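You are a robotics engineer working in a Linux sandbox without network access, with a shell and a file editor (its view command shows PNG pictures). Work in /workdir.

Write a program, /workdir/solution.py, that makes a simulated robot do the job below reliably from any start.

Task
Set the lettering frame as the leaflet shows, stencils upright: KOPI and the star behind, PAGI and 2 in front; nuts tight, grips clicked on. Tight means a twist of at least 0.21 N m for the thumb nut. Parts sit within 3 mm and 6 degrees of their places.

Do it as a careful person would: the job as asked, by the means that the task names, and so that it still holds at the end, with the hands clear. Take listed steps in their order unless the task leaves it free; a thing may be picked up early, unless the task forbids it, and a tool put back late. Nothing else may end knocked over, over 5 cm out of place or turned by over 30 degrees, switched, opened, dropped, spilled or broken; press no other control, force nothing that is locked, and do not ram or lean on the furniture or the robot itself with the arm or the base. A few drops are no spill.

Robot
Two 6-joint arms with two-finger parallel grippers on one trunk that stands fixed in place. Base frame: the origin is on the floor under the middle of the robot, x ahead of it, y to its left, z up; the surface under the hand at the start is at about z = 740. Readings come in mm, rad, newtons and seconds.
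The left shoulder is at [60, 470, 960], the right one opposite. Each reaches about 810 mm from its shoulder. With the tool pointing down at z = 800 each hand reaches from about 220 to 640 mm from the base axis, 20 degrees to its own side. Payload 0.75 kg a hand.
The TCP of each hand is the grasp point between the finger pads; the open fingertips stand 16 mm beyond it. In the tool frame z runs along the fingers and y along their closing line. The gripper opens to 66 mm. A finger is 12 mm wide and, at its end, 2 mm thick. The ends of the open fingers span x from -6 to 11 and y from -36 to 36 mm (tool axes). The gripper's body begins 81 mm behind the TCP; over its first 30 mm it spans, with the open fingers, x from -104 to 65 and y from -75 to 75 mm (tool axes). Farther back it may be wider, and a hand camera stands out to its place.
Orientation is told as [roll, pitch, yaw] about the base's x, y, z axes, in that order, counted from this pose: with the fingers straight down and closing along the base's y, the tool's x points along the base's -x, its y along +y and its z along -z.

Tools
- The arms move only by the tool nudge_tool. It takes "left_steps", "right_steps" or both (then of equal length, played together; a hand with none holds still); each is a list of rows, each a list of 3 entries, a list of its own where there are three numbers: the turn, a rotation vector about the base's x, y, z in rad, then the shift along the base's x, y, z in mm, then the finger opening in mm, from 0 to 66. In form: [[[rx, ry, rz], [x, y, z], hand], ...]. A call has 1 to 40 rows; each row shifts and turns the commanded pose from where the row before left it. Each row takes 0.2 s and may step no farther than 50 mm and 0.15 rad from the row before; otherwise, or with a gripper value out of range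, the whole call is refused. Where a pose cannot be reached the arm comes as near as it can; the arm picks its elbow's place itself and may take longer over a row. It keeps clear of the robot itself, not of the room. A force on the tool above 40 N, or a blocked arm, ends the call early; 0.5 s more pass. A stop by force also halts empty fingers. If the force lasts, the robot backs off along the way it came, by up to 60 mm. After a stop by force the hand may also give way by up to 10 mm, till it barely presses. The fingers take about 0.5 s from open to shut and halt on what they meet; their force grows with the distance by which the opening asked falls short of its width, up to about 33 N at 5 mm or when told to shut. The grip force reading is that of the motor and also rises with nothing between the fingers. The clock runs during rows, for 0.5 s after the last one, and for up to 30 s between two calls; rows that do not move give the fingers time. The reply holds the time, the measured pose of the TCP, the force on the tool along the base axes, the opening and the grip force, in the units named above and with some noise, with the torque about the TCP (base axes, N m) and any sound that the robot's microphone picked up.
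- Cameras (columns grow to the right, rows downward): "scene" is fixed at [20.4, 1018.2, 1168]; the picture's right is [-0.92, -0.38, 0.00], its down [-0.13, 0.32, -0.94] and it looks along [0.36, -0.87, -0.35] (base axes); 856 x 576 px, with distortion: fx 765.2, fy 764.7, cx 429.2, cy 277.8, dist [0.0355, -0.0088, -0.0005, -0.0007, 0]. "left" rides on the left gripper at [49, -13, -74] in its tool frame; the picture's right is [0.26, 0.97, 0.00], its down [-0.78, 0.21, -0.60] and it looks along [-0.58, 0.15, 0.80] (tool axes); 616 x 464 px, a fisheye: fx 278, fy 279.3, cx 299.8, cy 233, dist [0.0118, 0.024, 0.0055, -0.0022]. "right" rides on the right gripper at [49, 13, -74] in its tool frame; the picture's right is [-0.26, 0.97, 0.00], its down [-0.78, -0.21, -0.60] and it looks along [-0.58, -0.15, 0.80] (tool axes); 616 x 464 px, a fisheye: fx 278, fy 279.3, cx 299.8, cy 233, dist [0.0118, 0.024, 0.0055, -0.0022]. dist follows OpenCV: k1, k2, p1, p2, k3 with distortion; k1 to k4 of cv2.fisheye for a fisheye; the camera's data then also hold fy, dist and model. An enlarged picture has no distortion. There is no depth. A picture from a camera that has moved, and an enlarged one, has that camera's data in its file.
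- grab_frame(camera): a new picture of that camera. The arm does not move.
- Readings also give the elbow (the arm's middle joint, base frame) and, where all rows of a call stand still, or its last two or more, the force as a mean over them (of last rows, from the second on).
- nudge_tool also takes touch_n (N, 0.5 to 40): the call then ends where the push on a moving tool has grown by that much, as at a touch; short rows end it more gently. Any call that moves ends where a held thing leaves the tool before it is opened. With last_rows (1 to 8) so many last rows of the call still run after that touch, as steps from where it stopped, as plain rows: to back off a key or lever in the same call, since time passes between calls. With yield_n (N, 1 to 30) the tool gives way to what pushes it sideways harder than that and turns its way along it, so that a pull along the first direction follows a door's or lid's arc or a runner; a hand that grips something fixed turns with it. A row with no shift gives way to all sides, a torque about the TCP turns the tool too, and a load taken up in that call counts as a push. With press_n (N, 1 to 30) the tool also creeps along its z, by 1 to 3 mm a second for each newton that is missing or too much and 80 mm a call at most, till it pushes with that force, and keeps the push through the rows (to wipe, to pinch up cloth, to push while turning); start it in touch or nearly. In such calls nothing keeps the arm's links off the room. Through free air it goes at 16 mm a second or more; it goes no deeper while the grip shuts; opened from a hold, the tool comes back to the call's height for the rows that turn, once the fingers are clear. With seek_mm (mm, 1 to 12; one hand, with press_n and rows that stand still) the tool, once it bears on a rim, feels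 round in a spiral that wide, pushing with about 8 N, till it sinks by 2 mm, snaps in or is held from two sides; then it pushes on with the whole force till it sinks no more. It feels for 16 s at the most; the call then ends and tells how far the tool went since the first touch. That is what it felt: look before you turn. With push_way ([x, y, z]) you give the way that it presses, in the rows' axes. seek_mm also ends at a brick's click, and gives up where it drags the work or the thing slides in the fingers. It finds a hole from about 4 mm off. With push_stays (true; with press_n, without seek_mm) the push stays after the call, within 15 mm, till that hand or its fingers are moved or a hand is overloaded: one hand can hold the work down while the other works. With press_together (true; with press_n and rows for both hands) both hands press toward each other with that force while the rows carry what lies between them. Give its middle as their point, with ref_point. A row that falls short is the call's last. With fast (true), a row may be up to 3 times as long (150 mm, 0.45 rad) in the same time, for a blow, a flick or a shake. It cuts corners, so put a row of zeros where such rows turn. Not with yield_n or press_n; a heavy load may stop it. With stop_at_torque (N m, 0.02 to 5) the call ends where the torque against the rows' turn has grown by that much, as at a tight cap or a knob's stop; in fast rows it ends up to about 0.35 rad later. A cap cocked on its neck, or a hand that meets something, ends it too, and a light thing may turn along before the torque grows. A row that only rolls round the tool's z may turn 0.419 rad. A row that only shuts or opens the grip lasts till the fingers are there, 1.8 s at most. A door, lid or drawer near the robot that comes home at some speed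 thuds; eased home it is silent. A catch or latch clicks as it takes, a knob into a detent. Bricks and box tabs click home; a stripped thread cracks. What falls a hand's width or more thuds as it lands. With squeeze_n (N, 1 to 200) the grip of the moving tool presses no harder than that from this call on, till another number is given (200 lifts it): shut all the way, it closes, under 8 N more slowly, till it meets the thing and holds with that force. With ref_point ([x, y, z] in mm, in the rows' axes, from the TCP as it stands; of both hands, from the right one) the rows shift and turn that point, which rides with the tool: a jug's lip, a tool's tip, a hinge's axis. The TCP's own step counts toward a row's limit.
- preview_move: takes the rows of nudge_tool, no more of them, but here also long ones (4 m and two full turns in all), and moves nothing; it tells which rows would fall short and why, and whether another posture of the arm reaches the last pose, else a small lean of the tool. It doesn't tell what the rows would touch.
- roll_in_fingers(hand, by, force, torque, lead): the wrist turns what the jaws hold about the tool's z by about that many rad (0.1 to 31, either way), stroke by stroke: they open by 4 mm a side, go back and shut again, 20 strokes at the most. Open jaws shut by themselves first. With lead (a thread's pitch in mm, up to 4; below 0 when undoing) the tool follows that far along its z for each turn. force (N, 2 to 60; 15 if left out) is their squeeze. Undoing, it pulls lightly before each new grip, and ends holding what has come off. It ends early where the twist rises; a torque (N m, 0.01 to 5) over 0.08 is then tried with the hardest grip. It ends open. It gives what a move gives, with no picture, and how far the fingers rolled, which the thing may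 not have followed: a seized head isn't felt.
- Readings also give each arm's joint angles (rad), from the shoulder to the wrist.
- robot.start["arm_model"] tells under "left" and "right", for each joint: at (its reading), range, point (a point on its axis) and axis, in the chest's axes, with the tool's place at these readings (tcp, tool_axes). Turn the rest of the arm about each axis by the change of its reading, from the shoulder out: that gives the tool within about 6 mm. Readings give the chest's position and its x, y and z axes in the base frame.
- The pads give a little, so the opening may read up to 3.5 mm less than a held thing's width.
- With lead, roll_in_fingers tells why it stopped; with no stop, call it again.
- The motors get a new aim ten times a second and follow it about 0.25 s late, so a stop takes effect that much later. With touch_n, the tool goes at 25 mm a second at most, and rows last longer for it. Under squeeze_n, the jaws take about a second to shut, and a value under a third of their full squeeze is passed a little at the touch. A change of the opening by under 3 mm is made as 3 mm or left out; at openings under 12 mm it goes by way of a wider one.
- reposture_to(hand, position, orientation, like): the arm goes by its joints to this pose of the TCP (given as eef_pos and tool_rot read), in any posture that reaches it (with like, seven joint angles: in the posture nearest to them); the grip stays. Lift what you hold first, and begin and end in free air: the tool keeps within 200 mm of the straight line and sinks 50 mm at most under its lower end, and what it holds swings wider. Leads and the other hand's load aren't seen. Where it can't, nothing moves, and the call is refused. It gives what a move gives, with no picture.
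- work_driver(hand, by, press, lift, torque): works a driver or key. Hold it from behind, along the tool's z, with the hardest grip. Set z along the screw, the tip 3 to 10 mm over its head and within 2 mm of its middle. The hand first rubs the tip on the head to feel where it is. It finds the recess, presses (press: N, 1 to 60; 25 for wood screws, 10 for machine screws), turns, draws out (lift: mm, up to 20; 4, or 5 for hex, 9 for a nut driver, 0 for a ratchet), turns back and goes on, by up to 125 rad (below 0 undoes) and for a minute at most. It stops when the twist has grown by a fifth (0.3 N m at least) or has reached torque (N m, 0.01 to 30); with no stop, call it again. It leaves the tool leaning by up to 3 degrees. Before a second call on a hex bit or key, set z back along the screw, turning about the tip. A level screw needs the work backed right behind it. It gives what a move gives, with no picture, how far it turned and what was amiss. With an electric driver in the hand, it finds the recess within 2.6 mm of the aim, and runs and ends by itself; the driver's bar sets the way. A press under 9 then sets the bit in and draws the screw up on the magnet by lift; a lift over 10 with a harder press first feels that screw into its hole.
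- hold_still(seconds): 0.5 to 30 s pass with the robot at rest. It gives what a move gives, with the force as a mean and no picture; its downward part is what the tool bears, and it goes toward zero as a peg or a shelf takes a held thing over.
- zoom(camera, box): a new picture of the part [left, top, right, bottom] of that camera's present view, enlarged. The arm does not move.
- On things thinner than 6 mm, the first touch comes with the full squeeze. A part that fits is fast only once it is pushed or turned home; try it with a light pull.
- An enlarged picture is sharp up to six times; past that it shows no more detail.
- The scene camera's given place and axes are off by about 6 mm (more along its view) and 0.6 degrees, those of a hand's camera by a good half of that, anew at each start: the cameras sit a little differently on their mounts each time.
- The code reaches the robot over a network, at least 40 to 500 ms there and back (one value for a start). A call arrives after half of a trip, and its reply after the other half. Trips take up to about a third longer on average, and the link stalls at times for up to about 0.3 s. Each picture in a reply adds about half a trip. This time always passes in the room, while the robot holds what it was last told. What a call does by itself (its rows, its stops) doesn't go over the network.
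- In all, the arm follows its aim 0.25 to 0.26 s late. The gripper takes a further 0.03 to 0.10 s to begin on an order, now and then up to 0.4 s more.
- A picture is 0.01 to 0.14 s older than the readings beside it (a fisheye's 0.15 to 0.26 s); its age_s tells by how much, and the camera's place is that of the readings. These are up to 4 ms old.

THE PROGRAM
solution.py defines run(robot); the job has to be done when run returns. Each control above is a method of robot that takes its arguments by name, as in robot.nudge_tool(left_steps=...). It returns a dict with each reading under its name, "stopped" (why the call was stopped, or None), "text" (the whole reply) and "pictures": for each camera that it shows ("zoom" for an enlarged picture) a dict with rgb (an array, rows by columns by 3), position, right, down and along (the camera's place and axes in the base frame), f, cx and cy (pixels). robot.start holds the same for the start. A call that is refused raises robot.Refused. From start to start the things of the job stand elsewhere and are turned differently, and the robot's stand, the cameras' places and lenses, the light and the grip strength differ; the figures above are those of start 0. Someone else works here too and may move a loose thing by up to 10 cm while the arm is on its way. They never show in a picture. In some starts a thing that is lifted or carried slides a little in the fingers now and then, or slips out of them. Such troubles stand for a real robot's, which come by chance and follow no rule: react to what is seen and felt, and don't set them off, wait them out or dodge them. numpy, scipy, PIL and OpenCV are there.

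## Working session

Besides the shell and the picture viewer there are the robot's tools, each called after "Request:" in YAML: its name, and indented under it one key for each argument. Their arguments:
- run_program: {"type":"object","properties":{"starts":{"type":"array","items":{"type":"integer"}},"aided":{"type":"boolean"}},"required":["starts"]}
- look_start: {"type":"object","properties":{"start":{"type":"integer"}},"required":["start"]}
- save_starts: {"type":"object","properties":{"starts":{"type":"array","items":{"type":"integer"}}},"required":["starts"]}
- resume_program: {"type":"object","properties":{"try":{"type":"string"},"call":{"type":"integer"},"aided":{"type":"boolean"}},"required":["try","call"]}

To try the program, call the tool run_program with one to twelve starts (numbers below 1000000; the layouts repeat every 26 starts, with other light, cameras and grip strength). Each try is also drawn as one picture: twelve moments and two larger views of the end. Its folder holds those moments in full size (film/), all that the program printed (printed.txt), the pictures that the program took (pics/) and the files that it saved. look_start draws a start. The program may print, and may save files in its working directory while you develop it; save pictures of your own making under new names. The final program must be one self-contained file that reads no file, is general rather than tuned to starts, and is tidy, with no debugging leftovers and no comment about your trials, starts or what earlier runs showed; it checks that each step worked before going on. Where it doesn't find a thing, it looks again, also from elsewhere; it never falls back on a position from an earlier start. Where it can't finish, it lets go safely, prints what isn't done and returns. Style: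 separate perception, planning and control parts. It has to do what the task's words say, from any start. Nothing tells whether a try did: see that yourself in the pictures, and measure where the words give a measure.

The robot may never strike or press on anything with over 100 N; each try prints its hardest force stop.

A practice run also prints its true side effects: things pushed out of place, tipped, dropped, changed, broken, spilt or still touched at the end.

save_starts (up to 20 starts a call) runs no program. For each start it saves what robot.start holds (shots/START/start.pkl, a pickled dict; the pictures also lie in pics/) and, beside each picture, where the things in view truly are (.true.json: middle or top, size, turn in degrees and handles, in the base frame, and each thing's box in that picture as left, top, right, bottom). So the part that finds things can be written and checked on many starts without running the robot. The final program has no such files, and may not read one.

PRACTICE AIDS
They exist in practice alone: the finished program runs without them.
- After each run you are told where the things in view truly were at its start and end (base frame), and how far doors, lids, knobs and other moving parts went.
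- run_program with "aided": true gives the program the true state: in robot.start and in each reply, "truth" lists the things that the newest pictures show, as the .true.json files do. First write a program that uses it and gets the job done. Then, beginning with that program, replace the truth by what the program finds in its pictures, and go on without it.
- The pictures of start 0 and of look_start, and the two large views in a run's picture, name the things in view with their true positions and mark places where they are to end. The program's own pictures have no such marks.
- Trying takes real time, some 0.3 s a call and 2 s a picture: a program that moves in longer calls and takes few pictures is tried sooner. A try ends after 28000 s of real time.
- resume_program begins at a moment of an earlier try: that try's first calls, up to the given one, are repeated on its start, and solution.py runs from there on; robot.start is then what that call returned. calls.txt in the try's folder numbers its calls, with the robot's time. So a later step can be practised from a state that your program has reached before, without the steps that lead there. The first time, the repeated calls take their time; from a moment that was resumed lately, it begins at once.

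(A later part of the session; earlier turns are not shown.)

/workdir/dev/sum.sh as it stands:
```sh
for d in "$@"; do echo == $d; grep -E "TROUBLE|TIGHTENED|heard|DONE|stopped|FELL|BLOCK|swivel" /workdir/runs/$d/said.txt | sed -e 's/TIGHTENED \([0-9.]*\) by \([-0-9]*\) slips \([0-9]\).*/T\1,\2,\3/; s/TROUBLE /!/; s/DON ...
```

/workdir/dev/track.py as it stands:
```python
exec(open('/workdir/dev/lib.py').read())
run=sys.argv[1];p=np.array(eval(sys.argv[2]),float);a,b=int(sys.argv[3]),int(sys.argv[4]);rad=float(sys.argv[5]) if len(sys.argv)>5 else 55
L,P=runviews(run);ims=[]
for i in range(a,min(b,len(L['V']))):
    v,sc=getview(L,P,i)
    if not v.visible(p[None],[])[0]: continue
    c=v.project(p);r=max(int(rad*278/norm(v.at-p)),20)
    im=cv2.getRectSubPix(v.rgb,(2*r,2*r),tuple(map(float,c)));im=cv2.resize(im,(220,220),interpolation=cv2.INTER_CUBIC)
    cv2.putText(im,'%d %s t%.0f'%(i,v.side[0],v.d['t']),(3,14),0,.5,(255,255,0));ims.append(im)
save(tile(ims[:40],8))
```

Request:
run_program:
  starts: [78,79,80,82,83,85,86,87,88,90,102,103]

```text
start 78: the program ran to its end; ended at 2427 s after 1410 calls; force stops 0; side effects: none; picture: runs/049_start78/film.png
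truly, at the start (base frame, mm): letter k stencil middle [513.0, -162.0, 760.0], turned -90.0 degrees; letter o stencil middle [347.0, -234.0, 760.0], turned -90.0 degrees; letter p stencil middle [596.0, -90.0, 760.0], turned -90.0 degrees; letter i stencil middle [430.0, -162.0, 760.0], turned -90.0 degrees; star stencil middle [596.0, -234.0, 760.0], turned -90.0 degrees; letter p stencil middle [347.0, -90.0, 760.0], turned -90.0 degrees; letter a stencil middle [430.0, -234.0, 760.0], turned -90.0 degrees; letter g stencil middle [596.0, -162.0, 760.0], turned -90.0 degrees; letter i stencil middle [513.0, -90.0, 760.0], turned -90.0 degrees; number two stencil middle [347.0, -162.0, 760.0], turned -90.0 degrees; clamp plate middle [471.0, 485.0, 765.0], turned 0.0 degrees; thumb nut middle [292.0, 61.0, 750.0], turned -146.0 degrees; thumb nut middle [290.0, 230.0, 754.0], turned 89.0 degrees; thumb nut middle [376.0, 261.0, 760.0], turned -26.0 degrees; thumb nut middle [362.0, 16.0, 760.0], turned -115.0 degrees; lifting grip middle [337.0, 339.0, 765.0], turned -30.0 degrees
truly, at the end (base frame, mm): letter k stencil middle [533.0, 250.0, 766.0], turned -89.0 degrees; letter o stencil middle [535.0, 204.0, 766.0], turned -89.0 degrees; letter p stencil middle [455.0, 248.0, 766.0], turned -89.0 degrees; letter i stencil middle [535.0, 117.0, 766.0], turned -89.0 degrees; star stencil middle [537.0, 72.0, 766.0], turned -89.0 degrees; letter p stencil middle [534.0, 161.0, 766.0], turned -89.0 degrees; letter a stencil middle [457.0, 204.0, 766.0], turned -89.0 degrees; letter g stencil middle [457.0, 159.0, 766.0], turned -89.0 degrees; letter i stencil middle [457.0, 115.0, 766.0], turned -89.0 degrees; number two stencil middle [458.0, 71.0, 766.0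], turned -89.0 degrees; clamp plate middle [497.0, 159.0, 779.0], turned 91.0 degrees; thumb nut middle [564.0, 29.0, 792.0], turned -16.0 degrees; thumb nut middle [432.0, 27.0, 792.0], turned 98.0 degrees; thumb nut middle [428.0, 291.0, 792.0], turned -39.0 degrees; thumb nut middle [560.0, 293.0, 792.0], turned 165.0 degrees; lifting grip middle [493.0, 332.0, 782.0], turned 54.0 degrees
OK troubles 0 bugs 0 MB 273

start 79: the program ran to its end; ended at 2154 s after 1243 calls; force stops 0; side effects: none; picture: runs/049_start79/film.png
truly, at the start (base frame, mm): letter k stencil middle [513.0, -162.0, 760.0], turned -90.0 degrees; letter o stencil middle [347.0, -234.0, 760.0], turned -90.0 degrees; letter p stencil middle [596.0, -90.0, 760.0], turned -90.0 degrees; letter i stencil middle [430.0, -162.0, 760.0], turned -90.0 degrees; star stencil middle [596.0, -234.0, 760.0], turned -90.0 degrees; letter p stencil middle [347.0, -90.0, 760.0], turned -90.0 degrees; letter a stencil middle [430.0, -234.0, 760.0], turned -90.0 degrees; letter g stencil middle [596.0, -162.0, 760.0], turned -90.0 degrees; letter i stencil middle [513.0, -77.0, 760.0], turned -44.0 degrees; number two stencil middle [332.0, -159.0, 760.0], turned 139.0 degrees; clamp plate middle [471.0, 485.0, 765.0], turned 0.0 degrees; thumb nut middle [320.0, 300.0, 760.0], turned 149.0 degrees; thumb nut middle [353.0, 167.0, 760.0], turned 69.0 degrees; thumb nut middle [289.0, 139.0, 754.0], turned -90.0 degrees; thumb nut middle [295.0, 46.0, 752.0], turned 101.0 degrees; lifting grip middle [376.0, 324.0, 765.0], turned -23.0 degrees
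truly, at the end (base frame, mm): letter k stencil middle [537.0, 244.0, 766.0], turned -90.0 degrees; letter o stencil middle [536.0, 200.0, 766.0], turned -91.0 degrees; letter p stencil middle [459.0, 245.0, 766.0], turned -91.0 degrees; letter i stencil middle [457.0, 112.0, 766.0], turned -91.0 degrees; star stencil middle [534.0, 67.0, 766.0], turned -91.0 degrees; letter p stencil middle [536.0, 156.0, 766.0], turned -91.0 degrees; letter a stencil middle [459.0, 201.0, 766.0], turned -90.0 degrees; letter g stencil middle [458.0, 156.0, 766.0], turned -91.0 degrees; letter i stencil middle [535.0, 111.0, 766.0], turned -90.0 degrees; number two stencil middle [457.0, 68.0, 766.0], turned -91.0 degrees; clamp plate middle [497.0, 156.0, 779.0], turned 89.0 degrees; thumb nut middle [433.0, 288.0, 792.0], turned -145.0 degrees; thumb nut middle [565.0, 287.0, 792.0], turned 99.0 degrees; thumb nut middle [429.0, 24.0, 792.0], turned 66.0 degrees; thumb nut middle [561.0, 23.0, 792.0], turned -69.0 degrees; lifting grip middle [495.0, -16.0, 782.0], turned 127.0 degrees
OK troubles 0 bugs 0 MB 263

start 80: the program ran to its end; ended at 2046 s after 1247 calls; force stops 0; side effects: none; picture: runs/049_start80/film.png
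truly, at the start (base frame, mm): letter k stencil middle [463.0, -162.0, 760.0], turned -90.0 degrees; letter o stencil middle [297.0, -234.0, 760.0], turned -90.0 degrees; letter p stencil middle [546.0, -90.0, 760.0], turned -90.0 degrees; letter i stencil middle [380.0, -162.0, 760.0], turned -90.0 degrees; star stencil middle [546.0, -234.0, 760.0], turned -90.0 degrees; letter p stencil middle [297.0, -90.0, 760.0], turned -90.0 degrees; letter a stencil middle [380.0, -234.0, 760.0], turned -90.0 degrees; letter g stencil middle [546.0, -162.0, 760.0], turned -90.0 degrees; letter i stencil middle [463.0, -90.0, 760.0], turned -90.0 degrees; number two stencil middle [297.0, -162.0, 760.0], turned -90.0 degrees; clamp plate middle [421.0, 485.0, 765.0], turned 0.0 degrees; thumb nut middle [321.0, 196.0, 760.0], turned 5.0 degrees; thumb nut middle [312.0, 319.0, 760.0], turned 1.0 degrees; thumb nut middle [302.0, 99.0, 760.0], turned -73.0 degrees; thumb nut middle [284.0, 41.0, 760.0], turned 136.0 degrees; lifting grip middle [225.0, 391.0, 753.0], turned 166.0 degrees
truly, at the end (base frame, mm): letter k stencil middle [487.0, 243.0, 766.0], turned -91.0 degrees; letter o stencil middle [487.0, 198.0, 766.0], turned -91.0 degrees; letter p stencil middle [410.0, 244.0, 766.0], turned -91.0 degrees; letter i stencil middle [407.0, 111.0, 766.0], turned -91.0 degrees; star stencil middle [484.0, 65.0, 766.0], turned -91.0 degrees; letter p stencil middle [486.0, 154.0, 766.0], turned -91.0 degrees; letter a stencil middle [408.0, 200.0, 766.0], turned -91.0 degrees; letter g stencil middle [408.0, 156.0, 766.0], turned -92.0 degrees; letter i stencil middle [485.0, 110.0, 766.0], turned -91.0 degrees; number two stencil middle [406.0, 67.0, 766.0],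 turned -91.0 degrees; clamp plate middle [447.0, 155.0, 779.0], turned 89.0 degrees; thumb nut middle [516.0, 285.0, 792.0], turned 100.0 degrees; thumb nut middle [384.0, 288.0, 792.0], turned 93.0 degrees; thumb nut middle [510.0, 22.0, 792.0], turned 25.0 degrees; thumb nut middle [378.0, 24.0, 792.0], turned 72.0 degrees; lifting grip middle [443.0, -17.0, 782.0], turned -114.0 degrees
OK troubles 6 bugs 0 MB 251

start 82: the program ran to its end; ended at 2611 s after 1307 calls; force stops 0; side effects: none; picture: runs/049_start82/film.png
truly, at the start (base frame, mm): letter k stencil middle [613.0, -262.0, 760.0], turned -90.0 degrees; letter o stencil middle [447.0, -334.0, 760.0], turned -90.0 degrees; letter p stencil middle [696.0, -190.0, 760.0], turned -90.0 degrees; letter i stencil middle [530.0, -262.0, 760.0], turned -90.0 degrees; star stencil middle [701.0, -324.0, 760.0], turned -173.0 degrees; letter p stencil middle [447.0, -190.0, 760.0], turned -90.0 degrees; letter a stencil middle [530.0, -334.0, 760.0], turned -90.0 degrees; letter g stencil middle [696.0, -262.0, 760.0], turned -90.0 degrees; letter i stencil middle [613.0, -190.0, 760.0], turned -90.0 degrees; number two stencil middle [447.0, -262.0, 760.0], turned -90.0 degrees; clamp plate middle [571.0, 385.0, 765.0], turned 0.0 degrees; thumb nut middle [395.0, 159.0, 751.0], turned 111.0 degrees; thumb nut middle [458.0, 252.0, 760.0], turned -100.0 degrees; thumb nut middle [439.0, 100.0, 760.0], turned -29.0 degrees; thumb nut middle [436.0, -53.0, 760.0], turned 84.0 degrees; lifting grip middle [477.0, 150.0, 765.0], turned -2.0 degrees
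truly, at the end (base frame, mm): letter k stencil middle [617.0, 130.0, 766.0], turned -92.0 degrees; letter o stencil middle [614.0, 86.0, 766.0], turned -92.0 degrees; letter p stencil middle [539.0, 133.0, 766.0], turned -92.0 degrees; letter i stencil middle [534.0, -1.0, 766.0], turned -91.0 degrees; star stencil middle [610.0, -48.0, 766.0], turned -92.0 degrees; letter p stencil middle [613.0, 41.0, 766.0], turned -92.0 degrees; letter a stencil middle [537.0, 88.0, 766.0], turned -91.0 degrees; letter g stencil middle [536.0, 43.0, 766.0], turned -92.0 degrees; letter i stencil middle [612.0, -4.0, 766.0], turned -91.0 degrees; number two stencil middle [533.0, -46.0, 766.0], turned -92.0 degrees; clamp plate middle [575.0, 43.0, 779.0], turned -92.0 degrees; thumb nut middle [504.0, -88.0, 792.0], turned 70.0 degrees; thumb nut middle [513.0, 176.0, 792.0], turned -45.0 degrees; thumb nut middle [645.0, 172.0, 792.0], turned 179.0 degrees; thumb nut middle [636.0, -92.0, 792.0], turned 102.0 degrees; lifting grip middle [569.0, -130.0, 782.0], turned 148.0 degrees
OK troubles 0 bugs 0 MB 413

start 83: the program ran to its end; ended at 2585 s after 1570 calls; force stops 0; side effects: none; picture: runs/049_start83/film.png
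truly, at the start (base frame, mm): letter k stencil middle [613.0, -212.0, 760.0], turned -90.0 degrees; letter o stencil middle [451.0, -299.0, 760.0], turned -115.0 degrees; letter p stencil middle [696.0, -140.0, 760.0], turned -90.0 degrees; letter i stencil middle [530.0, -212.0, 760.0], turned -90.0 degrees; star stencil middle [696.0, -284.0, 760.0], turned -90.0 degrees; letter p stencil middle [447.0, -140.0, 760.0], turned -90.0 degrees; letter a stencil middle [530.0, -284.0, 760.0], turned -90.0 degrees; letter g stencil middle [696.0, -212.0, 760.0], turned -90.0 degrees; letter i stencil middle [613.0, -140.0, 760.0], turned -90.0 degrees; number two stencil middle [447.0, -212.0, 760.0], turned -90.0 degrees; clamp plate middle [571.0, 435.0, 765.0], turned 0.0 degrees; thumb nut middle [453.0, 210.0, 760.0], turned -90.0 degrees; thumb nut middle [468.0, 128.0, 760.0], turned 38.0 degrees; thumb nut middle [440.0, 14.0, 760.0], turned -66.0 degrees; thumb nut middle [407.0, 144.0, 760.0], turned -83.0 degrees; lifting grip middle [434.0, 264.0, 765.0], turned -61.0 degrees
truly, at the end (base frame, mm): letter k stencil middle [627.0, 188.0, 766.0], turned -93.0 degrees; letter o stencil middle [625.0, 144.0, 766.0], turned -92.0 degrees; letter p stencil middle [550.0, 191.0, 766.0], turned -92.0 degrees; letter i stencil middle [622.0, 55.0, 766.0], turned -93.0 degrees; star stencil middle [620.0, 11.0, 766.0], turned -92.0 degrees; letter p stencil middle [624.0, 100.0, 766.0], turned -92.0 degrees; letter a stencil middle [547.0, 148.0, 766.0], turned -92.0 degrees; letter g stencil middle [545.0, 103.0, 766.0], turned -92.0 degrees; letter i stencil middle [544.0, 59.0, 766.0], turned -92.0 degrees; number two stencil middle [543.0, 15.0, 766.0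], turned -92.0 degrees; clamp plate middle [585.0, 102.0, 779.0], turned 87.0 degrees; thumb nut middle [656.0, 231.0, 792.0], turned -45.0 degrees; thumb nut middle [524.0, 236.0, 792.0], turned -20.0 degrees; thumb nut middle [645.0, -33.0, 792.0], turned 28.0 degrees; thumb nut middle [513.0, -28.0, 792.0], turned -93.0 degrees; lifting grip middle [592.0, 273.0, 782.0], turned -110.0 degrees
OK troubles 0 bugs 0 MB 424

start 85: the program ran to its end; ended at 2477 s after 1397 calls; force stops 0; side effects: none; picture: runs/049_start85/film.png
truly, at the start (base frame, mm): letter k stencil middle [563.0, -212.0, 760.0], turned -90.0 degrees; letter o stencil middle [397.0, -284.0, 760.0], turned -90.0 degrees; letter p stencil middle [646.0, -140.0, 760.0], turned -90.0 degrees; letter i stencil middle [474.0, -228.0, 760.0], turned 90.0 degrees; star stencil middle [658.0, -302.0, 760.0], turned -167.0 degrees; letter p stencil middle [397.0, -140.0, 760.0], turned -90.0 degrees; letter a stencil middle [480.0, -284.0, 760.0], turned -90.0 degrees; letter g stencil middle [646.0, -212.0, 760.0], turned -90.0 degrees; letter i stencil middle [563.0, -140.0, 760.0], turned -90.0 degrees; number two stencil middle [397.0, -212.0, 760.0], turned -90.0 degrees; clamp plate middle [521.0, 435.0, 765.0], turned 0.0 degrees; thumb nut middle [418.0, 242.0, 760.0], turned 95.0 degrees; thumb nut middle [344.0, 65.0, 751.0], turned 17.0 degrees; thumb nut middle [421.0, 105.0, 760.0], turned 39.0 degrees; thumb nut middle [381.0, 161.0, 760.0], turned -49.0 degrees; lifting grip middle [323.0, 222.0, 760.0], turned -154.0 degrees
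truly, at the end (base frame, mm): letter k stencil middle [577.0, 189.0, 766.0], turned -93.0 degrees; letter o stencil middle [575.0, 144.0, 766.0], turned -93.0 degrees; letter p stencil middle [499.0, 192.0, 766.0], turned -92.0 degrees; letter i stencil middle [572.0, 55.0, 766.0], turned 88.0 degrees; star stencil middle [569.0, 11.0, 766.0], turned -92.0 degrees; letter p stencil middle [573.0, 99.0, 766.0], turned -92.0 degrees; letter a stencil middle [498.0, 148.0, 766.0], turned -92.0 degrees; letter g stencil middle [496.0, 103.0, 766.0], turned -92.0 degrees; letter i stencil middle [493.0, 59.0, 766.0], turned -92.0 degrees; number two stencil middle [492.0, 14.0, 766.0], turned -92.0 degrees; clamp plate middle [534.0, 102.0, 779.0], turned 87.0 degrees; thumb nut middle [463.0, -27.0, 792.0], turned -130.0 degrees; thumb nut middle [474.0, 236.0, 792.0], turned 5.0 degrees; thumb nut middle [606.0, 231.0, 792.0], turned 75.0 degrees; thumb nut middle [594.0, -33.0, 792.0], turned 165.0 degrees; lifting grip middle [527.0, -70.0, 782.0], turned -162.0 degrees
OK troubles 0 bugs 0 MB 276

start 86: the program ran to its end; ended at 2110 s after 1213 calls; force stops 1, the hardest at 40 N; side effects: none; picture: runs/049_start86/film.png
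truly, at the start (base frame, mm): letter k stencil middle [513.0, -212.0, 760.0], turned -90.0 degrees; letter o stencil middle [347.0, -284.0, 760.0], turned -90.0 degrees; letter p stencil middle [613.0, -130.0, 760.0], turned 140.0 degrees; letter i stencil middle [430.0, -212.0, 760.0], turned -90.0 degrees; star stencil middle [596.0, -284.0, 760.0], turned -90.0 degrees; letter p stencil middle [354.0, -149.0, 760.0], turned 177.0 degrees; letter a stencil middle [430.0, -284.0, 760.0], turned -90.0 degrees; letter g stencil middle [596.0, -212.0, 760.0], turned -90.0 degrees; letter i stencil middle [513.0, -140.0, 760.0], turned -90.0 degrees; number two stencil middle [347.0, -212.0, 760.0], turned -90.0 degrees; clamp plate middle [471.0, 435.0, 765.0], turned 0.0 degrees; thumb nut middle [307.0, 244.0, 760.0], turned -168.0 degrees; thumb nut middle [365.0, 222.0, 760.0], turned 51.0 degrees; thumb nut middle [333.0, 308.0, 760.0], turned 135.0 degrees; thumb nut middle [295.0, -47.0, 751.0], turned -107.0 degrees; lifting grip middle [330.0, 128.0, 765.0], turned -125.0 degrees
truly, at the end (base frame, mm): letter k stencil middle [507.0, 205.0, 766.0], turned -90.0 degrees; letter o stencil middle [507.0, 161.0, 766.0], turned -90.0 degrees; letter p stencil middle [429.0, 205.0, 766.0], turned -90.0 degrees; letter i stencil middle [508.0, 71.0, 766.0], turned -90.0 degrees; star stencil middle [507.0, 27.0, 766.0], turned -90.0 degrees; letter p stencil middle [507.0, 115.0, 766.0], turned -90.0 degrees; letter a stencil middle [430.0, 161.0, 766.0], turned -90.0 degrees; letter g stencil middle [429.0, 116.0, 766.0], turned -90.0 degrees; letter i stencil middle [429.0, 71.0, 766.0], turned -90.0 degrees; number two stencil middle [429.0, 27.0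, 766.0], turned -90.0 degrees; clamp plate middle [469.0, 117.0, 779.0], turned 90.0 degrees; thumb nut middle [402.0, -16.0, 792.0], turned -76.0 degrees; thumb nut middle [403.0, 248.0, 792.0], turned -76.0 degrees; thumb nut middle [535.0, 248.0, 792.0], turned 118.0 degrees; thumb nut middle [534.0, -16.0, 792.0], turned 83.0 degrees; lifting grip middle [469.0, 288.0, 782.0], turned -157.0 degrees
OK troubles 1 bugs 0 MB 277

start 87: the program ran to its end; ended at 2180 s after 1147 calls; force stops 0; side effects: none; picture: runs/049_start87/film.png
truly, at the start (base frame, mm): letter k stencil middle [513.0, -262.0, 760.0], turned -90.0 degrees; letter o stencil middle [347.0, -334.0, 760.0], turned -90.0 degrees; letter p stencil middle [596.0, -190.0, 760.0], turned -90.0 degrees; letter i stencil middle [430.0, -262.0, 760.0], turned -90.0 degrees; star stencil middle [596.0, -334.0, 760.0], turned -90.0 degrees; letter p stencil middle [333.0, -180.0, 760.0], turned -134.0 degrees; letter a stencil middle [430.0, -334.0, 760.0], turned -90.0 degrees; letter g stencil middle [582.0, -268.0, 760.0], turned 16.0 degrees; letter i stencil middle [498.0, -200.0, 760.0], turned 174.0 degrees; number two stencil middle [347.0, -262.0, 760.0], turned -90.0 degrees; clamp plate middle [471.0, 385.0, 765.0], turned 0.0 degrees; thumb nut middle [290.0, -37.0, 754.0], turned 89.0 degrees; thumb nut middle [360.0, 103.0, 760.0], turned 121.0 degrees; thumb nut middle [353.0, 28.0, 760.0], turned -90.0 degrees; thumb nut middle [332.0, 157.0, 760.0], turned -146.0 degrees; lifting grip middle [346.0, 260.0, 765.0], turned -87.0 degrees
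truly, at the end (base frame, mm): letter k stencil middle [515.0, 152.0, 766.0], turned -91.0 degrees; letter o stencil middle [515.0, 107.0, 766.0], turned -91.0 degrees; letter p stencil middle [438.0, 153.0, 766.0], turned -91.0 degrees; letter i stencil middle [434.0, 19.0, 766.0], turned -91.0 degrees; star stencil middle [511.0, -27.0, 766.0], turned -91.0 degrees; letter p stencil middle [513.0, 62.0, 766.0], turned -92.0 degrees; letter a stencil middle [436.0, 108.0, 766.0], turned -91.0 degrees; letter g stencil middle [435.0, 64.0, 766.0], turned -91.0 degrees; letter i stencil middle [513.0, 18.0, 766.0], turned 89.0 degrees; number two stencil middle [433.0, -25.0, 766.0], turned -91.0 degrees; clamp plate middle [475.0, 64.0, 779.0], turned 89.0 degrees; thumb nut middle [406.0, -67.0, 792.0], turned 24.0 degrees; thumb nut middle [544.0, 194.0, 792.0], turned -86.0 degrees; thumb nut middle [412.0, 197.0, 792.0], turned 128.0 degrees; thumb nut middle [538.0, -70.0, 792.0], turned -119.0 degrees; lifting grip middle [471.0, -109.0, 782.0], turned 170.0 degrees
OK troubles 4 bugs 0 MB 257

start 88: the program ran to its end; ended at 2086 s after 1235 calls; force stops 0; side effects: none; picture: runs/049_start88/film.png
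truly, at the start (base frame, mm): letter k stencil middle [504.0, -119.0, 760.0], turned 167.0 degrees; letter o stencil middle [347.0, -184.0, 760.0], turned -90.0 degrees; letter p stencil middle [596.0, -40.0, 760.0], turned -90.0 degrees; letter i stencil middle [430.0, -112.0, 760.0], turned -90.0 degrees; star stencil middle [615.0, -176.0, 760.0], turned -19.0 degrees; letter p stencil middle [347.0, -40.0, 760.0], turned -90.0 degrees; letter a stencil middle [430.0, -184.0, 760.0], turned -90.0 degrees; letter g stencil middle [596.0, -112.0, 760.0], turned -90.0 degrees; letter i stencil middle [513.0, -40.0, 760.0], turned -90.0 degrees; number two stencil middle [347.0, -112.0, 760.0], turned -90.0 degrees; clamp plate middle [471.0, 535.0, 765.0], turned 0.0 degrees; thumb nut middle [282.0, 305.0, 754.0], turned -89.0 degrees; thumb nut middle [359.0, 264.0, 760.0], turned 107.0 degrees; thumb nut middle [288.0, 233.0, 754.0], turned -47.0 degrees; thumb nut middle [289.0, 68.0, 754.0], turned 93.0 degrees; lifting grip middle [310.0, 394.0, 765.0], turned -87.0 degrees
truly, at the end (base frame, mm): letter k stencil middle [534.0, 292.0, 766.0], turned -89.0 degrees; letter o stencil middle [535.0, 249.0, 766.0], turned -89.0 degrees; letter i stencil middle [536.0, 160.0, 766.0], turned -90.0 degrees; star stencil middle [537.0, 116.0, 766.0], turned -89.0 degrees; letter p stencil middle [535.0, 205.0, 766.0], turned -89.0 degrees; letter a stencil middle [457.0, 248.0, 766.0], turned -89.0 degrees; letter g stencil middle [457.0, 204.0, 766.0], turned -89.0 degrees; letter i stencil middle [458.0, 159.0, 766.0], turned -89.0 degrees; number two stencil middle [459.0, 115.0, 766.0], turned -89.0 degrees; clamp plate middle [497.0, 204.0, 779.0],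 turned 90.0 degrees; thumb nut middle [432.0, 71.0, 792.0], turned 58.0 degrees; thumb nut middle [564.0, 72.0, 792.0], turned -7.0 degrees; thumb nut middle [561.0, 336.0, 792.0], turned -55.0 degrees; thumb nut middle [429.0, 335.0, 792.0], turned -115.0 degrees; lifting grip middle [498.0, 32.0, 782.0], turned 127.0 degrees; red t-shirt middle [510.0, -487.0, 766.0], its own corners (two of the hem, then the upper outer ends) [[502.0, -505.0, 741.0], [561.0, -471.0, 741.0], [597.0, -449.0, 745.0], [437.0, -553.0, 741.0]], the middle of its top edge [625.0, -487.0, 741.0], 24% lying open
OK troubles 4 bugs 0 MB 270

start 90: the program ran to its end; ended at 2888 s after 1524 calls; force stops 0; side effects: none; picture: runs/049_start90/film.png
truly, at the start (base frame, mm): letter k stencil middle [563.0, -212.0, 760.0], turned -90.0 degrees; letter o stencil middle [411.0, -298.0, 760.0], turned -16.0 degrees; letter p stencil middle [646.0, -140.0, 760.0], turned -90.0 degrees; letter i stencil middle [480.0, -212.0, 760.0], turned -90.0 degrees; star stencil middle [646.0, -284.0, 760.0], turned -90.0 degrees; letter p stencil middle [397.0, -140.0, 760.0], turned -90.0 degrees; letter a stencil middle [480.0, -284.0, 760.0], turned -90.0 degrees; letter g stencil middle [646.0, -212.0, 760.0], turned -90.0 degrees; letter i stencil middle [563.0, -140.0, 760.0], turned -90.0 degrees; number two stencil middle [397.0, -212.0, 760.0], turned -90.0 degrees; clamp plate middle [521.0, 435.0, 765.0], turned 0.0 degrees; thumb nut middle [343.0, 124.0, 751.0], turned 149.0 degrees; thumb nut middle [429.0, -71.0, 760.0], turned -86.0 degrees; thumb nut middle [403.0, 78.0, 760.0], turned -90.0 degrees; thumb nut middle [345.0, 46.0, 751.0], turned 112.0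 degrees; lifting grip middle [376.0, 234.0, 765.0], turned -76.0 degrees
truly, at the end (base frame, mm): letter k stencil middle [581.0, 193.0, 766.0], turned -93.0 degrees; letter o stencil middle [578.0, 148.0, 766.0], turned -93.0 degrees; letter p stencil middle [503.0, 197.0, 766.0], turned -93.0 degrees; letter i stencil middle [574.0, 60.0, 766.0], turned -93.0 degrees; star stencil middle [571.0, 15.0, 766.0], turned -93.0 degrees; letter p stencil middle [576.0, 104.0, 766.0], turned -93.0 degrees; letter a stencil middle [501.0, 152.0, 766.0], turned -93.0 degrees; letter g stencil middle [498.0, 109.0, 766.0], turned -93.0 degrees; letter i stencil middle [496.0, 64.0, 766.0], turned -93.0 degrees; number two stencil middle [494.0, 20.0, 766.0], turned -93.0 degrees; clamp plate middle [538.0, 106.0, 779.0], turned 87.0 degrees; thumb nut middle [464.0, -22.0, 792.0], turned -89.0 degrees; thumb nut middle [596.0, -29.0, 792.0], turned 32.0 degrees; thumb nut middle [610.0, 234.0, 792.0], turned -8.0 degrees; thumb nut middle [479.0, 241.0, 792.0], turned 120.0 degrees; lifting grip middle [547.0, 278.0, 782.0], turned 21.0 degrees
OK troubles 2 bugs 0 MB 264

start 102: the program ran to its end; ended at 2823 s after 1454 calls; force stops 0; side effects: none; picture: runs/049_start102/film.png
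truly, at the start (base frame, mm): letter k stencil middle [563.0, -212.0, 760.0], turned -90.0 degrees; letter o stencil middle [385.0, -280.0, 760.0], turned -144.0 degrees; letter p stencil middle [646.0, -140.0, 760.0], turned -90.0 degrees; letter i stencil middle [480.0, -212.0, 760.0], turned -90.0 degrees; star stencil middle [646.0, -284.0, 760.0], turned -90.0 degrees; letter p stencil middle [397.0, -140.0, 760.0], turned -90.0 degrees; letter a stencil middle [480.0, -284.0, 760.0], turned -90.0 degrees; letter g stencil middle [646.0, -212.0, 760.0], turned -90.0 degrees; letter i stencil middle [563.0, -140.0, 760.0], turned -90.0 degrees; number two stencil middle [397.0, -212.0, 760.0], turned -90.0 degrees; clamp plate middle [521.0, 435.0, 765.0], turned 0.0 degrees; thumb nut middle [344.0, 279.0, 753.0], turned 39.0 degrees; thumb nut middle [342.0, 83.0, 750.0], turned 146.0 degrees; thumb nut middle [344.0, -37.0, 751.0], turned 27.0 degrees; thumb nut middle [416.0, -6.0, 760.0], turned 17.0 degrees; lifting grip middle [420.0, 58.0, 765.0], turned -34.0 degrees
truly, at the end (base frame, mm): letter k stencil middle [572.0, 183.0, 766.0], turned -92.0 degrees; letter o stencil middle [569.0, 139.0, 766.0], turned -93.0 degrees; letter p stencil middle [494.0, 187.0, 766.0], turned -92.0 degrees; letter i stencil middle [565.0, 50.0, 766.0], turned -93.0 degrees; star stencil middle [563.0, 6.0, 766.0], turned -93.0 degrees; letter p stencil middle [567.0, 95.0, 766.0], turned -93.0 degrees; letter a stencil middle [491.0, 143.0, 766.0], turned -93.0 degrees; letter g stencil middle [490.0, 98.0, 766.0], turned -93.0 degrees; letter i stencil middle [488.0, 54.0, 766.0], turned -92.0 degrees; number two stencil middle [486.0, 10.0, 766.0], turned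 -92.0 degrees; clamp plate middle [529.0, 97.0, 779.0], turned 87.0 degrees; thumb nut middle [600.0, 226.0, 792.0], turned -72.0 degrees; thumb nut middle [457.0, -32.0, 792.0], turned -82.0 degrees; thumb nut middle [589.0, -38.0, 792.0], turned -8.0 degrees; thumb nut middle [468.0, 231.0, 792.0], turned -93.0 degrees; lifting grip middle [536.0, 268.0, 782.0], turned -160.0 degrees
OK troubles 1 bugs 0 MB 256

start 103: the program ran to its end; ended at 2407 s after 1595 calls; force stops 0; side effects: none; picture: runs/049_start103/film.png
truly, at the start (base frame, mm): letter k stencil middle [563.0, -112.0, 760.0], turned -90.0 degrees; letter o stencil middle [385.0, -196.0, 760.0], turned 122.0 degrees; letter p stencil middle [646.0, -40.0, 760.0], turned -90.0 degrees; letter i stencil middle [480.0, -112.0, 760.0], turned -90.0 degrees; star stencil middle [650.0, -175.0, 760.0], turned -80.0 degrees; letter p stencil middle [397.0, -40.0, 760.0], turned -90.0 degrees; letter a stencil middle [480.0, -184.0, 760.0], turned -90.0 degrees; letter g stencil middle [646.0, -112.0, 760.0], turned -90.0 degrees; letter i stencil middle [547.0, -38.0, 760.0], turned -167.0 degrees; number two stencil middle [383.0, -114.0, 760.0], turned 33.0 degrees; clamp plate middle [521.0, 535.0, 765.0], turned 0.0 degrees; thumb nut middle [383.0, 154.0, 760.0], turned -13.0 degrees; thumb nut middle [401.0, 202.0, 760.0], turned -80.0 degrees; thumb nut middle [345.0, 297.0, 752.0], turned 106.0 degrees; thumb nut middle [345.0, 89.0, 751.0], turned 27.0 degrees; lifting grip middle [434.0, 354.0, 765.0], turned 23.0 degrees
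truly, at the end (base frame, mm): letter k stencil middle [581.0, 293.0, 766.0], turned -89.0 degrees; letter o stencil middle [582.0, 249.0, 766.0], turned 91.0 degrees; letter p stencil middle [504.0, 292.0, 766.0], turned -89.0 degrees; letter i stencil middle [583.0, 160.0, 766.0], turned -89.0 degrees; star stencil middle [585.0, 116.0, 766.0], turned -89.0 degrees; letter p stencil middle [582.0, 205.0, 766.0], turned -89.0 degrees; letter a stencil middle [504.0, 247.0, 766.0], turned -89.0 degrees; letter g stencil middle [505.0, 203.0, 766.0], turned -89.0 degrees; letter i stencil middle [505.0, 159.0, 766.0], turned -89.0 degrees; number two stencil middle [507.0, 115.0, 766.0], turned -89.0 degrees; clamp plate middle [544.0, 204.0, 779.0], turned 91.0 degrees; thumb nut middle [479.0, 71.0, 792.0], turned 58.0 degrees; thumb nut middle [608.0, 336.0, 792.0], turned -160.0 degrees; thumb nut middle [476.0, 335.0, 792.0], turned -175.0 degrees; thumb nut middle [611.0, 72.0, 792.0], turned 168.0 degrees; lifting grip middle [546.0, 32.0, 782.0], turned -127.0 degrees
OK troubles 3 bugs 0 MB 259
```

```bash
cd /workdir && sh dev/sum.sh $(cd runs; ls -d 049_*) | cut -c1-900; grep -l POSTURE runs/049_*/said.txt
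```

```text
== 049_start102
#|#|#|#|#| swivels [49.1 36.6 21.4 34.9 13.1 33.7 10.6]|!set_nut part is not where it was t 1847.6|#| T0.37,143,1| T0.35,90,1| T0.32,108,1| T0.37,119,1| T0.33,4,2| T0.34,49,1| T0.33,10,1| T0.36,6,1| T0.34,2,1| T0.38,5,1| T0.37,5,1| T0.39,5,1|#| ['heard: snap'] t 2744.4| ['heard: snap'] t 2788.3|#|#
== 049_start103
#|#|#|#|#|#| T0.22,137,4| T0.32,94,1| T0.40,116,2| T0.36,115,1| T0.33,29,4| T0.33,50,1| T0.32,2,1| T0.36,9,1| T0.39,3,1| T0.33,5,1| T0.36,1,1| T0.35,5,1|#| ['heard: snap'] t 2307.1|!set_grip no grip reaches t 2310.8|!set_grip no grip reaches t 2313.9|!set_grip no grip reaches t 2315.8| ['heard: snap'] t 2397.0|#|#
== 049_start78
#|#|#|#|#|#| T0.29,148,4| T0.34,99,1| T0.33,106,1| T0.33,119,1| T0.35,2,1| T0.35,37,1| T0.39,5,1| T0.34,5,1| T0.38,2,1| T0.37,5,1| T0.34,2,1| T0.38,5,1|#| ['heard: snap'] t 2358.4| ['heard: snap'] t 2419.1|#|#
== 049_start79
#|#|#|#|#|#| T0.33,116,4| T0.34,150,1| T0.36,129,1| T0.37,111,1| T0.34,2,1| T0.35,10,1| T0.36,2,1| T0.34,6,1|#| ['heard: snap'] t 2090.9| ['heard: snap'] t 2146.6|#|#
== 049_start80
#|#|!set_stencil part is not where it was t 58.8|!set_stencil stencil has not sunk into its pocket t 207.1|!set_stencil stencil has not sunk into its pocket t 261.9|#|!set_stencil stencil has not sunk into its pocket t 364.0|!set_stencil stencil has not sunk into its pocket t 416.3|!set_stencil stencil has not sunk into its pocket t 475.4|#|#|#| T0.46,206,2| T0.34,100,1| T0.33,120,1| T0.39,106,1| T0.36,2,1| T0.35,39,1| T0.35,6,1| T0.40,9,1| T0.38,5,1| T0.32,1,1| T0.43,5,1| T0.41,5,1|#| ['heard: snap'] t 1977.8| ['heard: snap'] t 2038.2|#|#
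== 049_start82
#|#| swivels [47.7 34.1 36.4 10.1 32.9 4.2 9.4]|#| BLOCKED? 1 [-3.4 2.2 -7.3] [-3.7 3.3 0.7]| swivels [47.5 37.1 37.5 9.8 18.6 12. 14.6]|#|#|#| T0.39,216,2| T0.32,76,1| T0.48,215,1| T0.35,62,1| T0.44,2,1| T0.33,18,1| T0.46,5,1| T0.39,6,1|#| ['heard: snap'] t 2498.3| ['heard: snap'] t 2567.7|#|#
== 049_start83
#|#|#|#|#|#| T0.35,174,3| T0.33,62,1| T0.37,85,1| T0.34,133,1| T0.35,11,2| T0.36,50,1| T0.34,6,1| T0.40,5,1| T0.37,2,1| T0.32,5,1| T0.39,2,1| T0.38,5,1|#| ['heard: snap'] t 2512.7| ['heard: snap'] t 2547.1|#|#
== 049_start85
#|#|#|#|#|#| T0.43,151,1| T0.34,90,1| T0.38,100,1| T0.39,126,1| T0.33,10,3| T0.36,36,1| T0.34,6,1| T0.34,14,1| T0.32,2,1| T0.39,9,1| T0.32,2,1| T0.38,2,1|#| ['heard: snap'] t 2370.6| ['heard: snap'] t 2439.5|#|#
== 049_start86
#|#|!set_stencil part is not where it was t 194.4|#|#|#|#| stopped: stopped in row 6 (right hand): force on tool passed its limit at 40 N (readings are from after stop| T0.36,152,2| T0.33,80,1| T0.35,102,1| T0.36,123,1| T0.43,2,1| T0.33,50,1| T0.32,6,1| T0.39,2,1| T0.43,2,1| T0.35,2,1| T0.37,5,1| T0.40,1,1|#| ['heard: snap'] t 2002.7| ['heard: snap'] t 2101.9|#|#
== 049_start87
#|#|!set_stencil stencil has not sunk into its pocket t 198.6|!set_stencil part is not where it was t 356.5|#|!set_stencil stencil has not sunk into its pocket t 464.9|!set_stencil stencil has not sunk into its pocket t 560.4|#|#|#| T0.38,126,3| T0.41,143,1| T0.36,136,1| T0.35,107,1| T0.34,2,1| T0.36,1,1| T0.50,5,1| T0.36,6,1|#| ['heard: snap'] t 2114.0| ['heard: snap'] t 2173.2|#|#
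== 049_start88
#|#|!set_stencil stencil has not sunk into its pocket t 161.6|!set_stencil stencil has not sunk into its pocket t 231.8|#|!set_stencil stencil has not sunk into its pocket t 408.5|#|#|!set_nut part is not where it was t 1136.1|#| T0.33,143,1| T0.32,88,1| T0.34,96,1| T0.34,120,1| T0.40,5,1| T0.36,40,1| T0.33,10,1| T0.37,6,1| T0.42,5,1| T0.36,6,1| T0.38,2,1| T0.37,1,1|#| ['heard: snap'] t 2047.5| ['heard: snap'] t 2078.8|#|#
== 049_start90
#|#|#|#|#| swivels [45.1 30.9 35.3 3.5 16.4 16. 6.9]| BLOCKED? 1 [ 0.3 1.1 12.9] [10. 7.7 -3.1]|!set_nut nut does not go over its stud t 862.6| swivels [40.7 29.2 22.8 5.3 14.5 8.9 12.2]|!set_nut nut does not go over its stud t 1450.6|#| T0.34,142,1| T0.35,94,1| T0.32,96,1| T0.32,118,1| T0.51,51,1| T0.32,21,1| T0.43,1,1| T0.33,13,1| T0.32,3,1| T0.40,5,1| T0.46,5,1| T0.34,2,1|#| ['heard: snap'] t 2799.8| ['heard: snap'] t 2848.5|#|#
```

View /workdir/runs/049_start88/film.png

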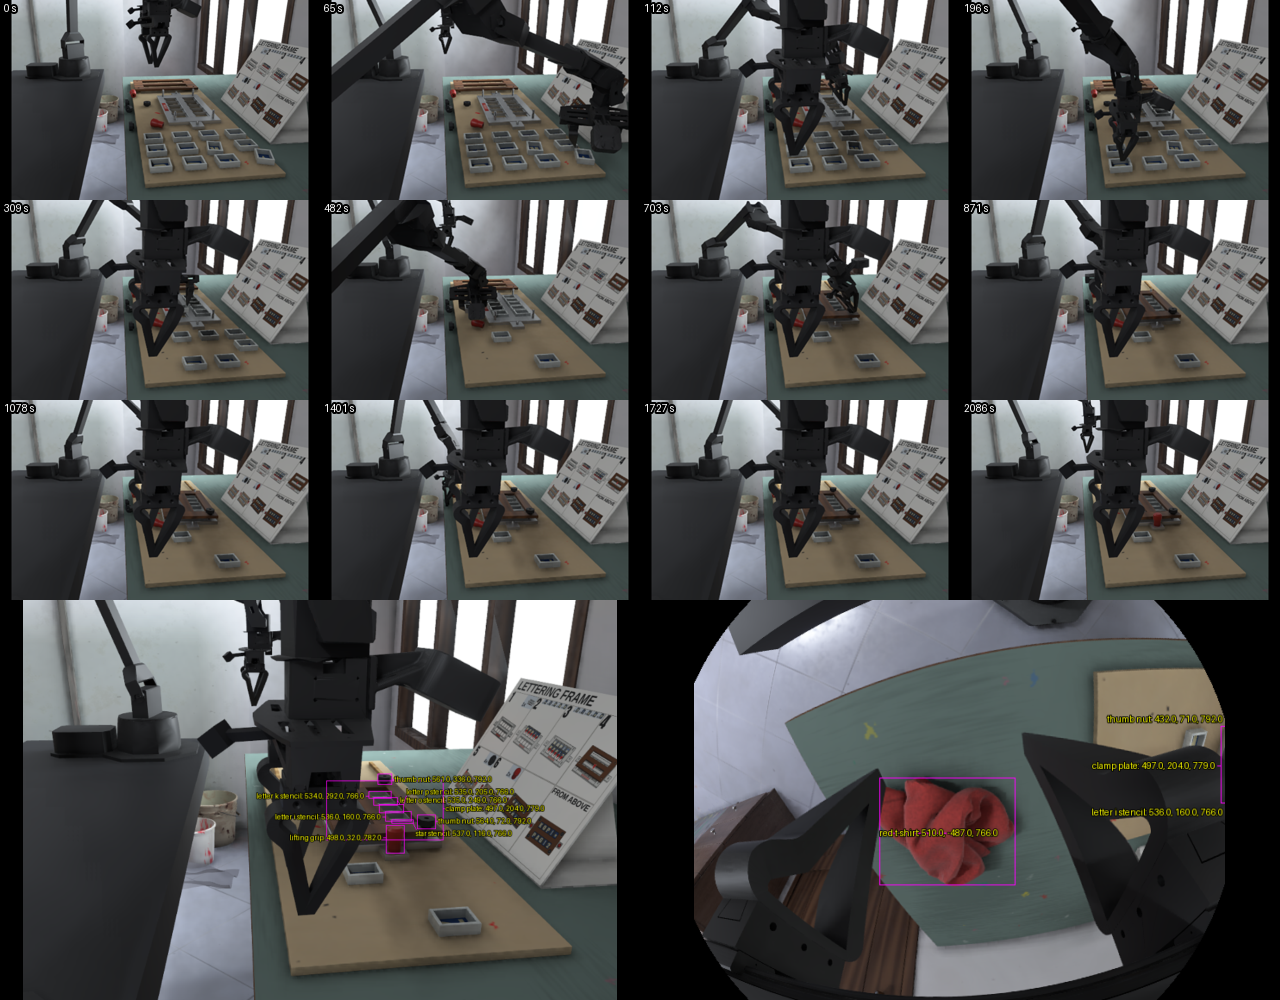

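```bash
cd /workdir && python3 dev/track.py 049_start88 457,293,775 60 400 70; grep -B12 "has not sunk" runs/049_start80/said.txt | grep -E "^pick|place|seated|TROUBLE|grip " | cut -c1-190
```

```text
  grip 0.84 [-0.3  0.  -0.2] [-0.4  0.  -0.1] view 31 True 0.96 48 [-0.   0.   0.1]
  place [339. -16. 760.] [0 0 0] hover miss [-0.9  0.3  0.2] end miss [-0.7  0.3 -0. ] [-4.2 -6.7  1.7]
pick O [338.2 -15.5 759.8] left 52.0 [90 -8  0] skew 0 cost 3.4 last True t 183.4
  miss [ 1. -1.  2.] opening 51.0 grip force 27.8
  grip 0.65 [-0.1 -0.1 -0. ] [0.3 0.9 0. ] view 34 True 0.99 163 [-0.2 -0.2 -0. ]
  place [487.1 217.4 768. ] [90 -7  0] hover miss [-0.7  0.6 -0.9] end miss [ 1.2 -0.8 -0.6] [-4.9  2.5  2.8]
  seated O 0.76 [ 0.5 -0.8 -0.2] [-0.4 -3.  -0.5] slide [ 0.3  0.  -0. ] view 35
TROUBLE set_stencil the stencil has not sunk into its pocket t 207.1
  grip 0.78 [-0.1 -0.  -0. ] [ 0.  -0.1 -0.1] view 40 True 0.96 49 [-0.1  0.   0.2]
  place [339. -16. 760.] [-90   0   0] hover miss [0.3 0.8 0.4] end miss [0.4 0.9 0.1] [-4.9 -5.9  2.2]
pick K [339.3 -15.  759.8] left 52.0 [90 -7  0] skew 0 cost 3.4 last True t 237.3
  miss [-0.2 -0.2  0.8] opening 51.0 grip force 27.7
  grip 0.71 [-0.5 -0.   0.1] [0.3 1.3 0.1] view 43 True 1.0 133 [-0.1 -0.  -0.1]
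  place [487.2 262.  768. ] [90 -6  0] hover miss [-0.2 -0.6 -1.8] end miss [ 0.1 -0.6 -1.1] [-2.2  0.4  1. ]
  seated K 0.81 [-0.1 -0.4 -0.8] [-0.4 -2.5 -0.5] slide [0.3 0.  0. ] view 44
TROUBLE set_stencil the stencil has not sunk into its pocket t 261.9
  grip 0.8 [0.8 0.1 0.1] [-0.6  0.3 -0.2] view 55 True 0.89 49 [0.1 0.  0.1]
  place [339. -16. 760.] [180  -7  -1] hover miss [ 0.  -0.3 -2.2] end miss [ 0.1 -0.3  0.5] [-0.1 -0.4  1.8]
pick G [338.7 -16.1 760. ] left 52.0 [90 -7  0] skew 0 cost 3.4 last True t 337.6
  miss [ 0.3 -0.4 -0.2] opening 51.0 grip force 28.3
  grip 0.64 [-0.4 -0.2 -0.4] [ 0.1  1.1 -0.3] view 58 True 0.96 103 [-0.1 -0.1  0.1]
  place [409.7 173.  768. ] [90 -6  0] hover miss [ 0.9 -0.3  0.1] end miss [-0.5  0.1 -0.6] [ 1.9 -2.3  4.6]
  seated G 0.75 [-1.   0.1 -0.2] [-0.4 -3.4 -0.9] slide [0.8 0.1 0.1] view 59
TROUBLE set_stencil the stencil has not sunk into its pocket t 364.0
  place [339. -16. 760.] [0 0 0] hover miss [0.8 0.1 0.1] end miss [1.  0.8 1.4] [0.8 0.7 2.3]
  place [339. -16. 760.] [0 0 0] hover miss [0.8 0.1 0.1] end miss [ 0.8 -0.1 -0.4] [4.9 4.5 8.2]
pick A [339.4 -16.6 759.8] left 52.0 [90 -7  0] skew 0 cost 3.4 last True t 392.2
  miss [-1.3  0.2 -1.1] opening 51.0 grip force 27.6
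  grip 0.75 [ 0.2 -0.1 -0.4] [ 0.5  1.4 -0.1] view 67 True 0.98 104 [-0.2 -0.2  0.1]
  place [409.4 217.5 768. ] [90 -6  0] hover miss [ 0.5 -0.7  1. ] end miss [-0.2  0.  -0.1] [ 1.2 -0.8  7. ]
  seated A 0.79 [-1.  -0.5 -0.4] [-0.8 -2.9 -0.7] slide [ 1.  0. -0.] view 68
TROUBLE set_stencil the stencil has not sunk into its pocket t 416.3
  grip 0.81 [ 0.3  0.1 -0.1] [-0.4  0.6 -0.1] view 73 False 0.9 28 [0. 0. 0.]
  place [340. -16. 760.] [-180  -14   -1] hover miss [-0.5 -0.7 -0.3] end miss [-0.   0.7  0.6] [-2.6 -5.3  3.4]
pick P [340.  -15.1 760. ] left 52.0 [90 -7  0] skew 0 cost 3.4 last True t 449.4
  miss [-0.8  0.6 -1.7] opening 51.0 grip force 27.3
  grip 0.7 [-0.5  0.1  0.4] [ 0.6  1.2 -0. ] view 76 True 0.95 69 [-0.2 -0.   0.1]
  place [409.7 261.9 768. ] [90 -6  1] hover miss [-0.5  0.1 -0.3] end miss [-0.1 -0.3  0.5] [-1.1  0.6  2.2]
  seated P 0.79 [-0.3  0.1 -0.8] [-0.3 -2.7 -0.5] slide [ 1.  -0.3 -0.1] view 77
TROUBLE set_stencil the stencil has not sunk into its pocket t 475.4
```

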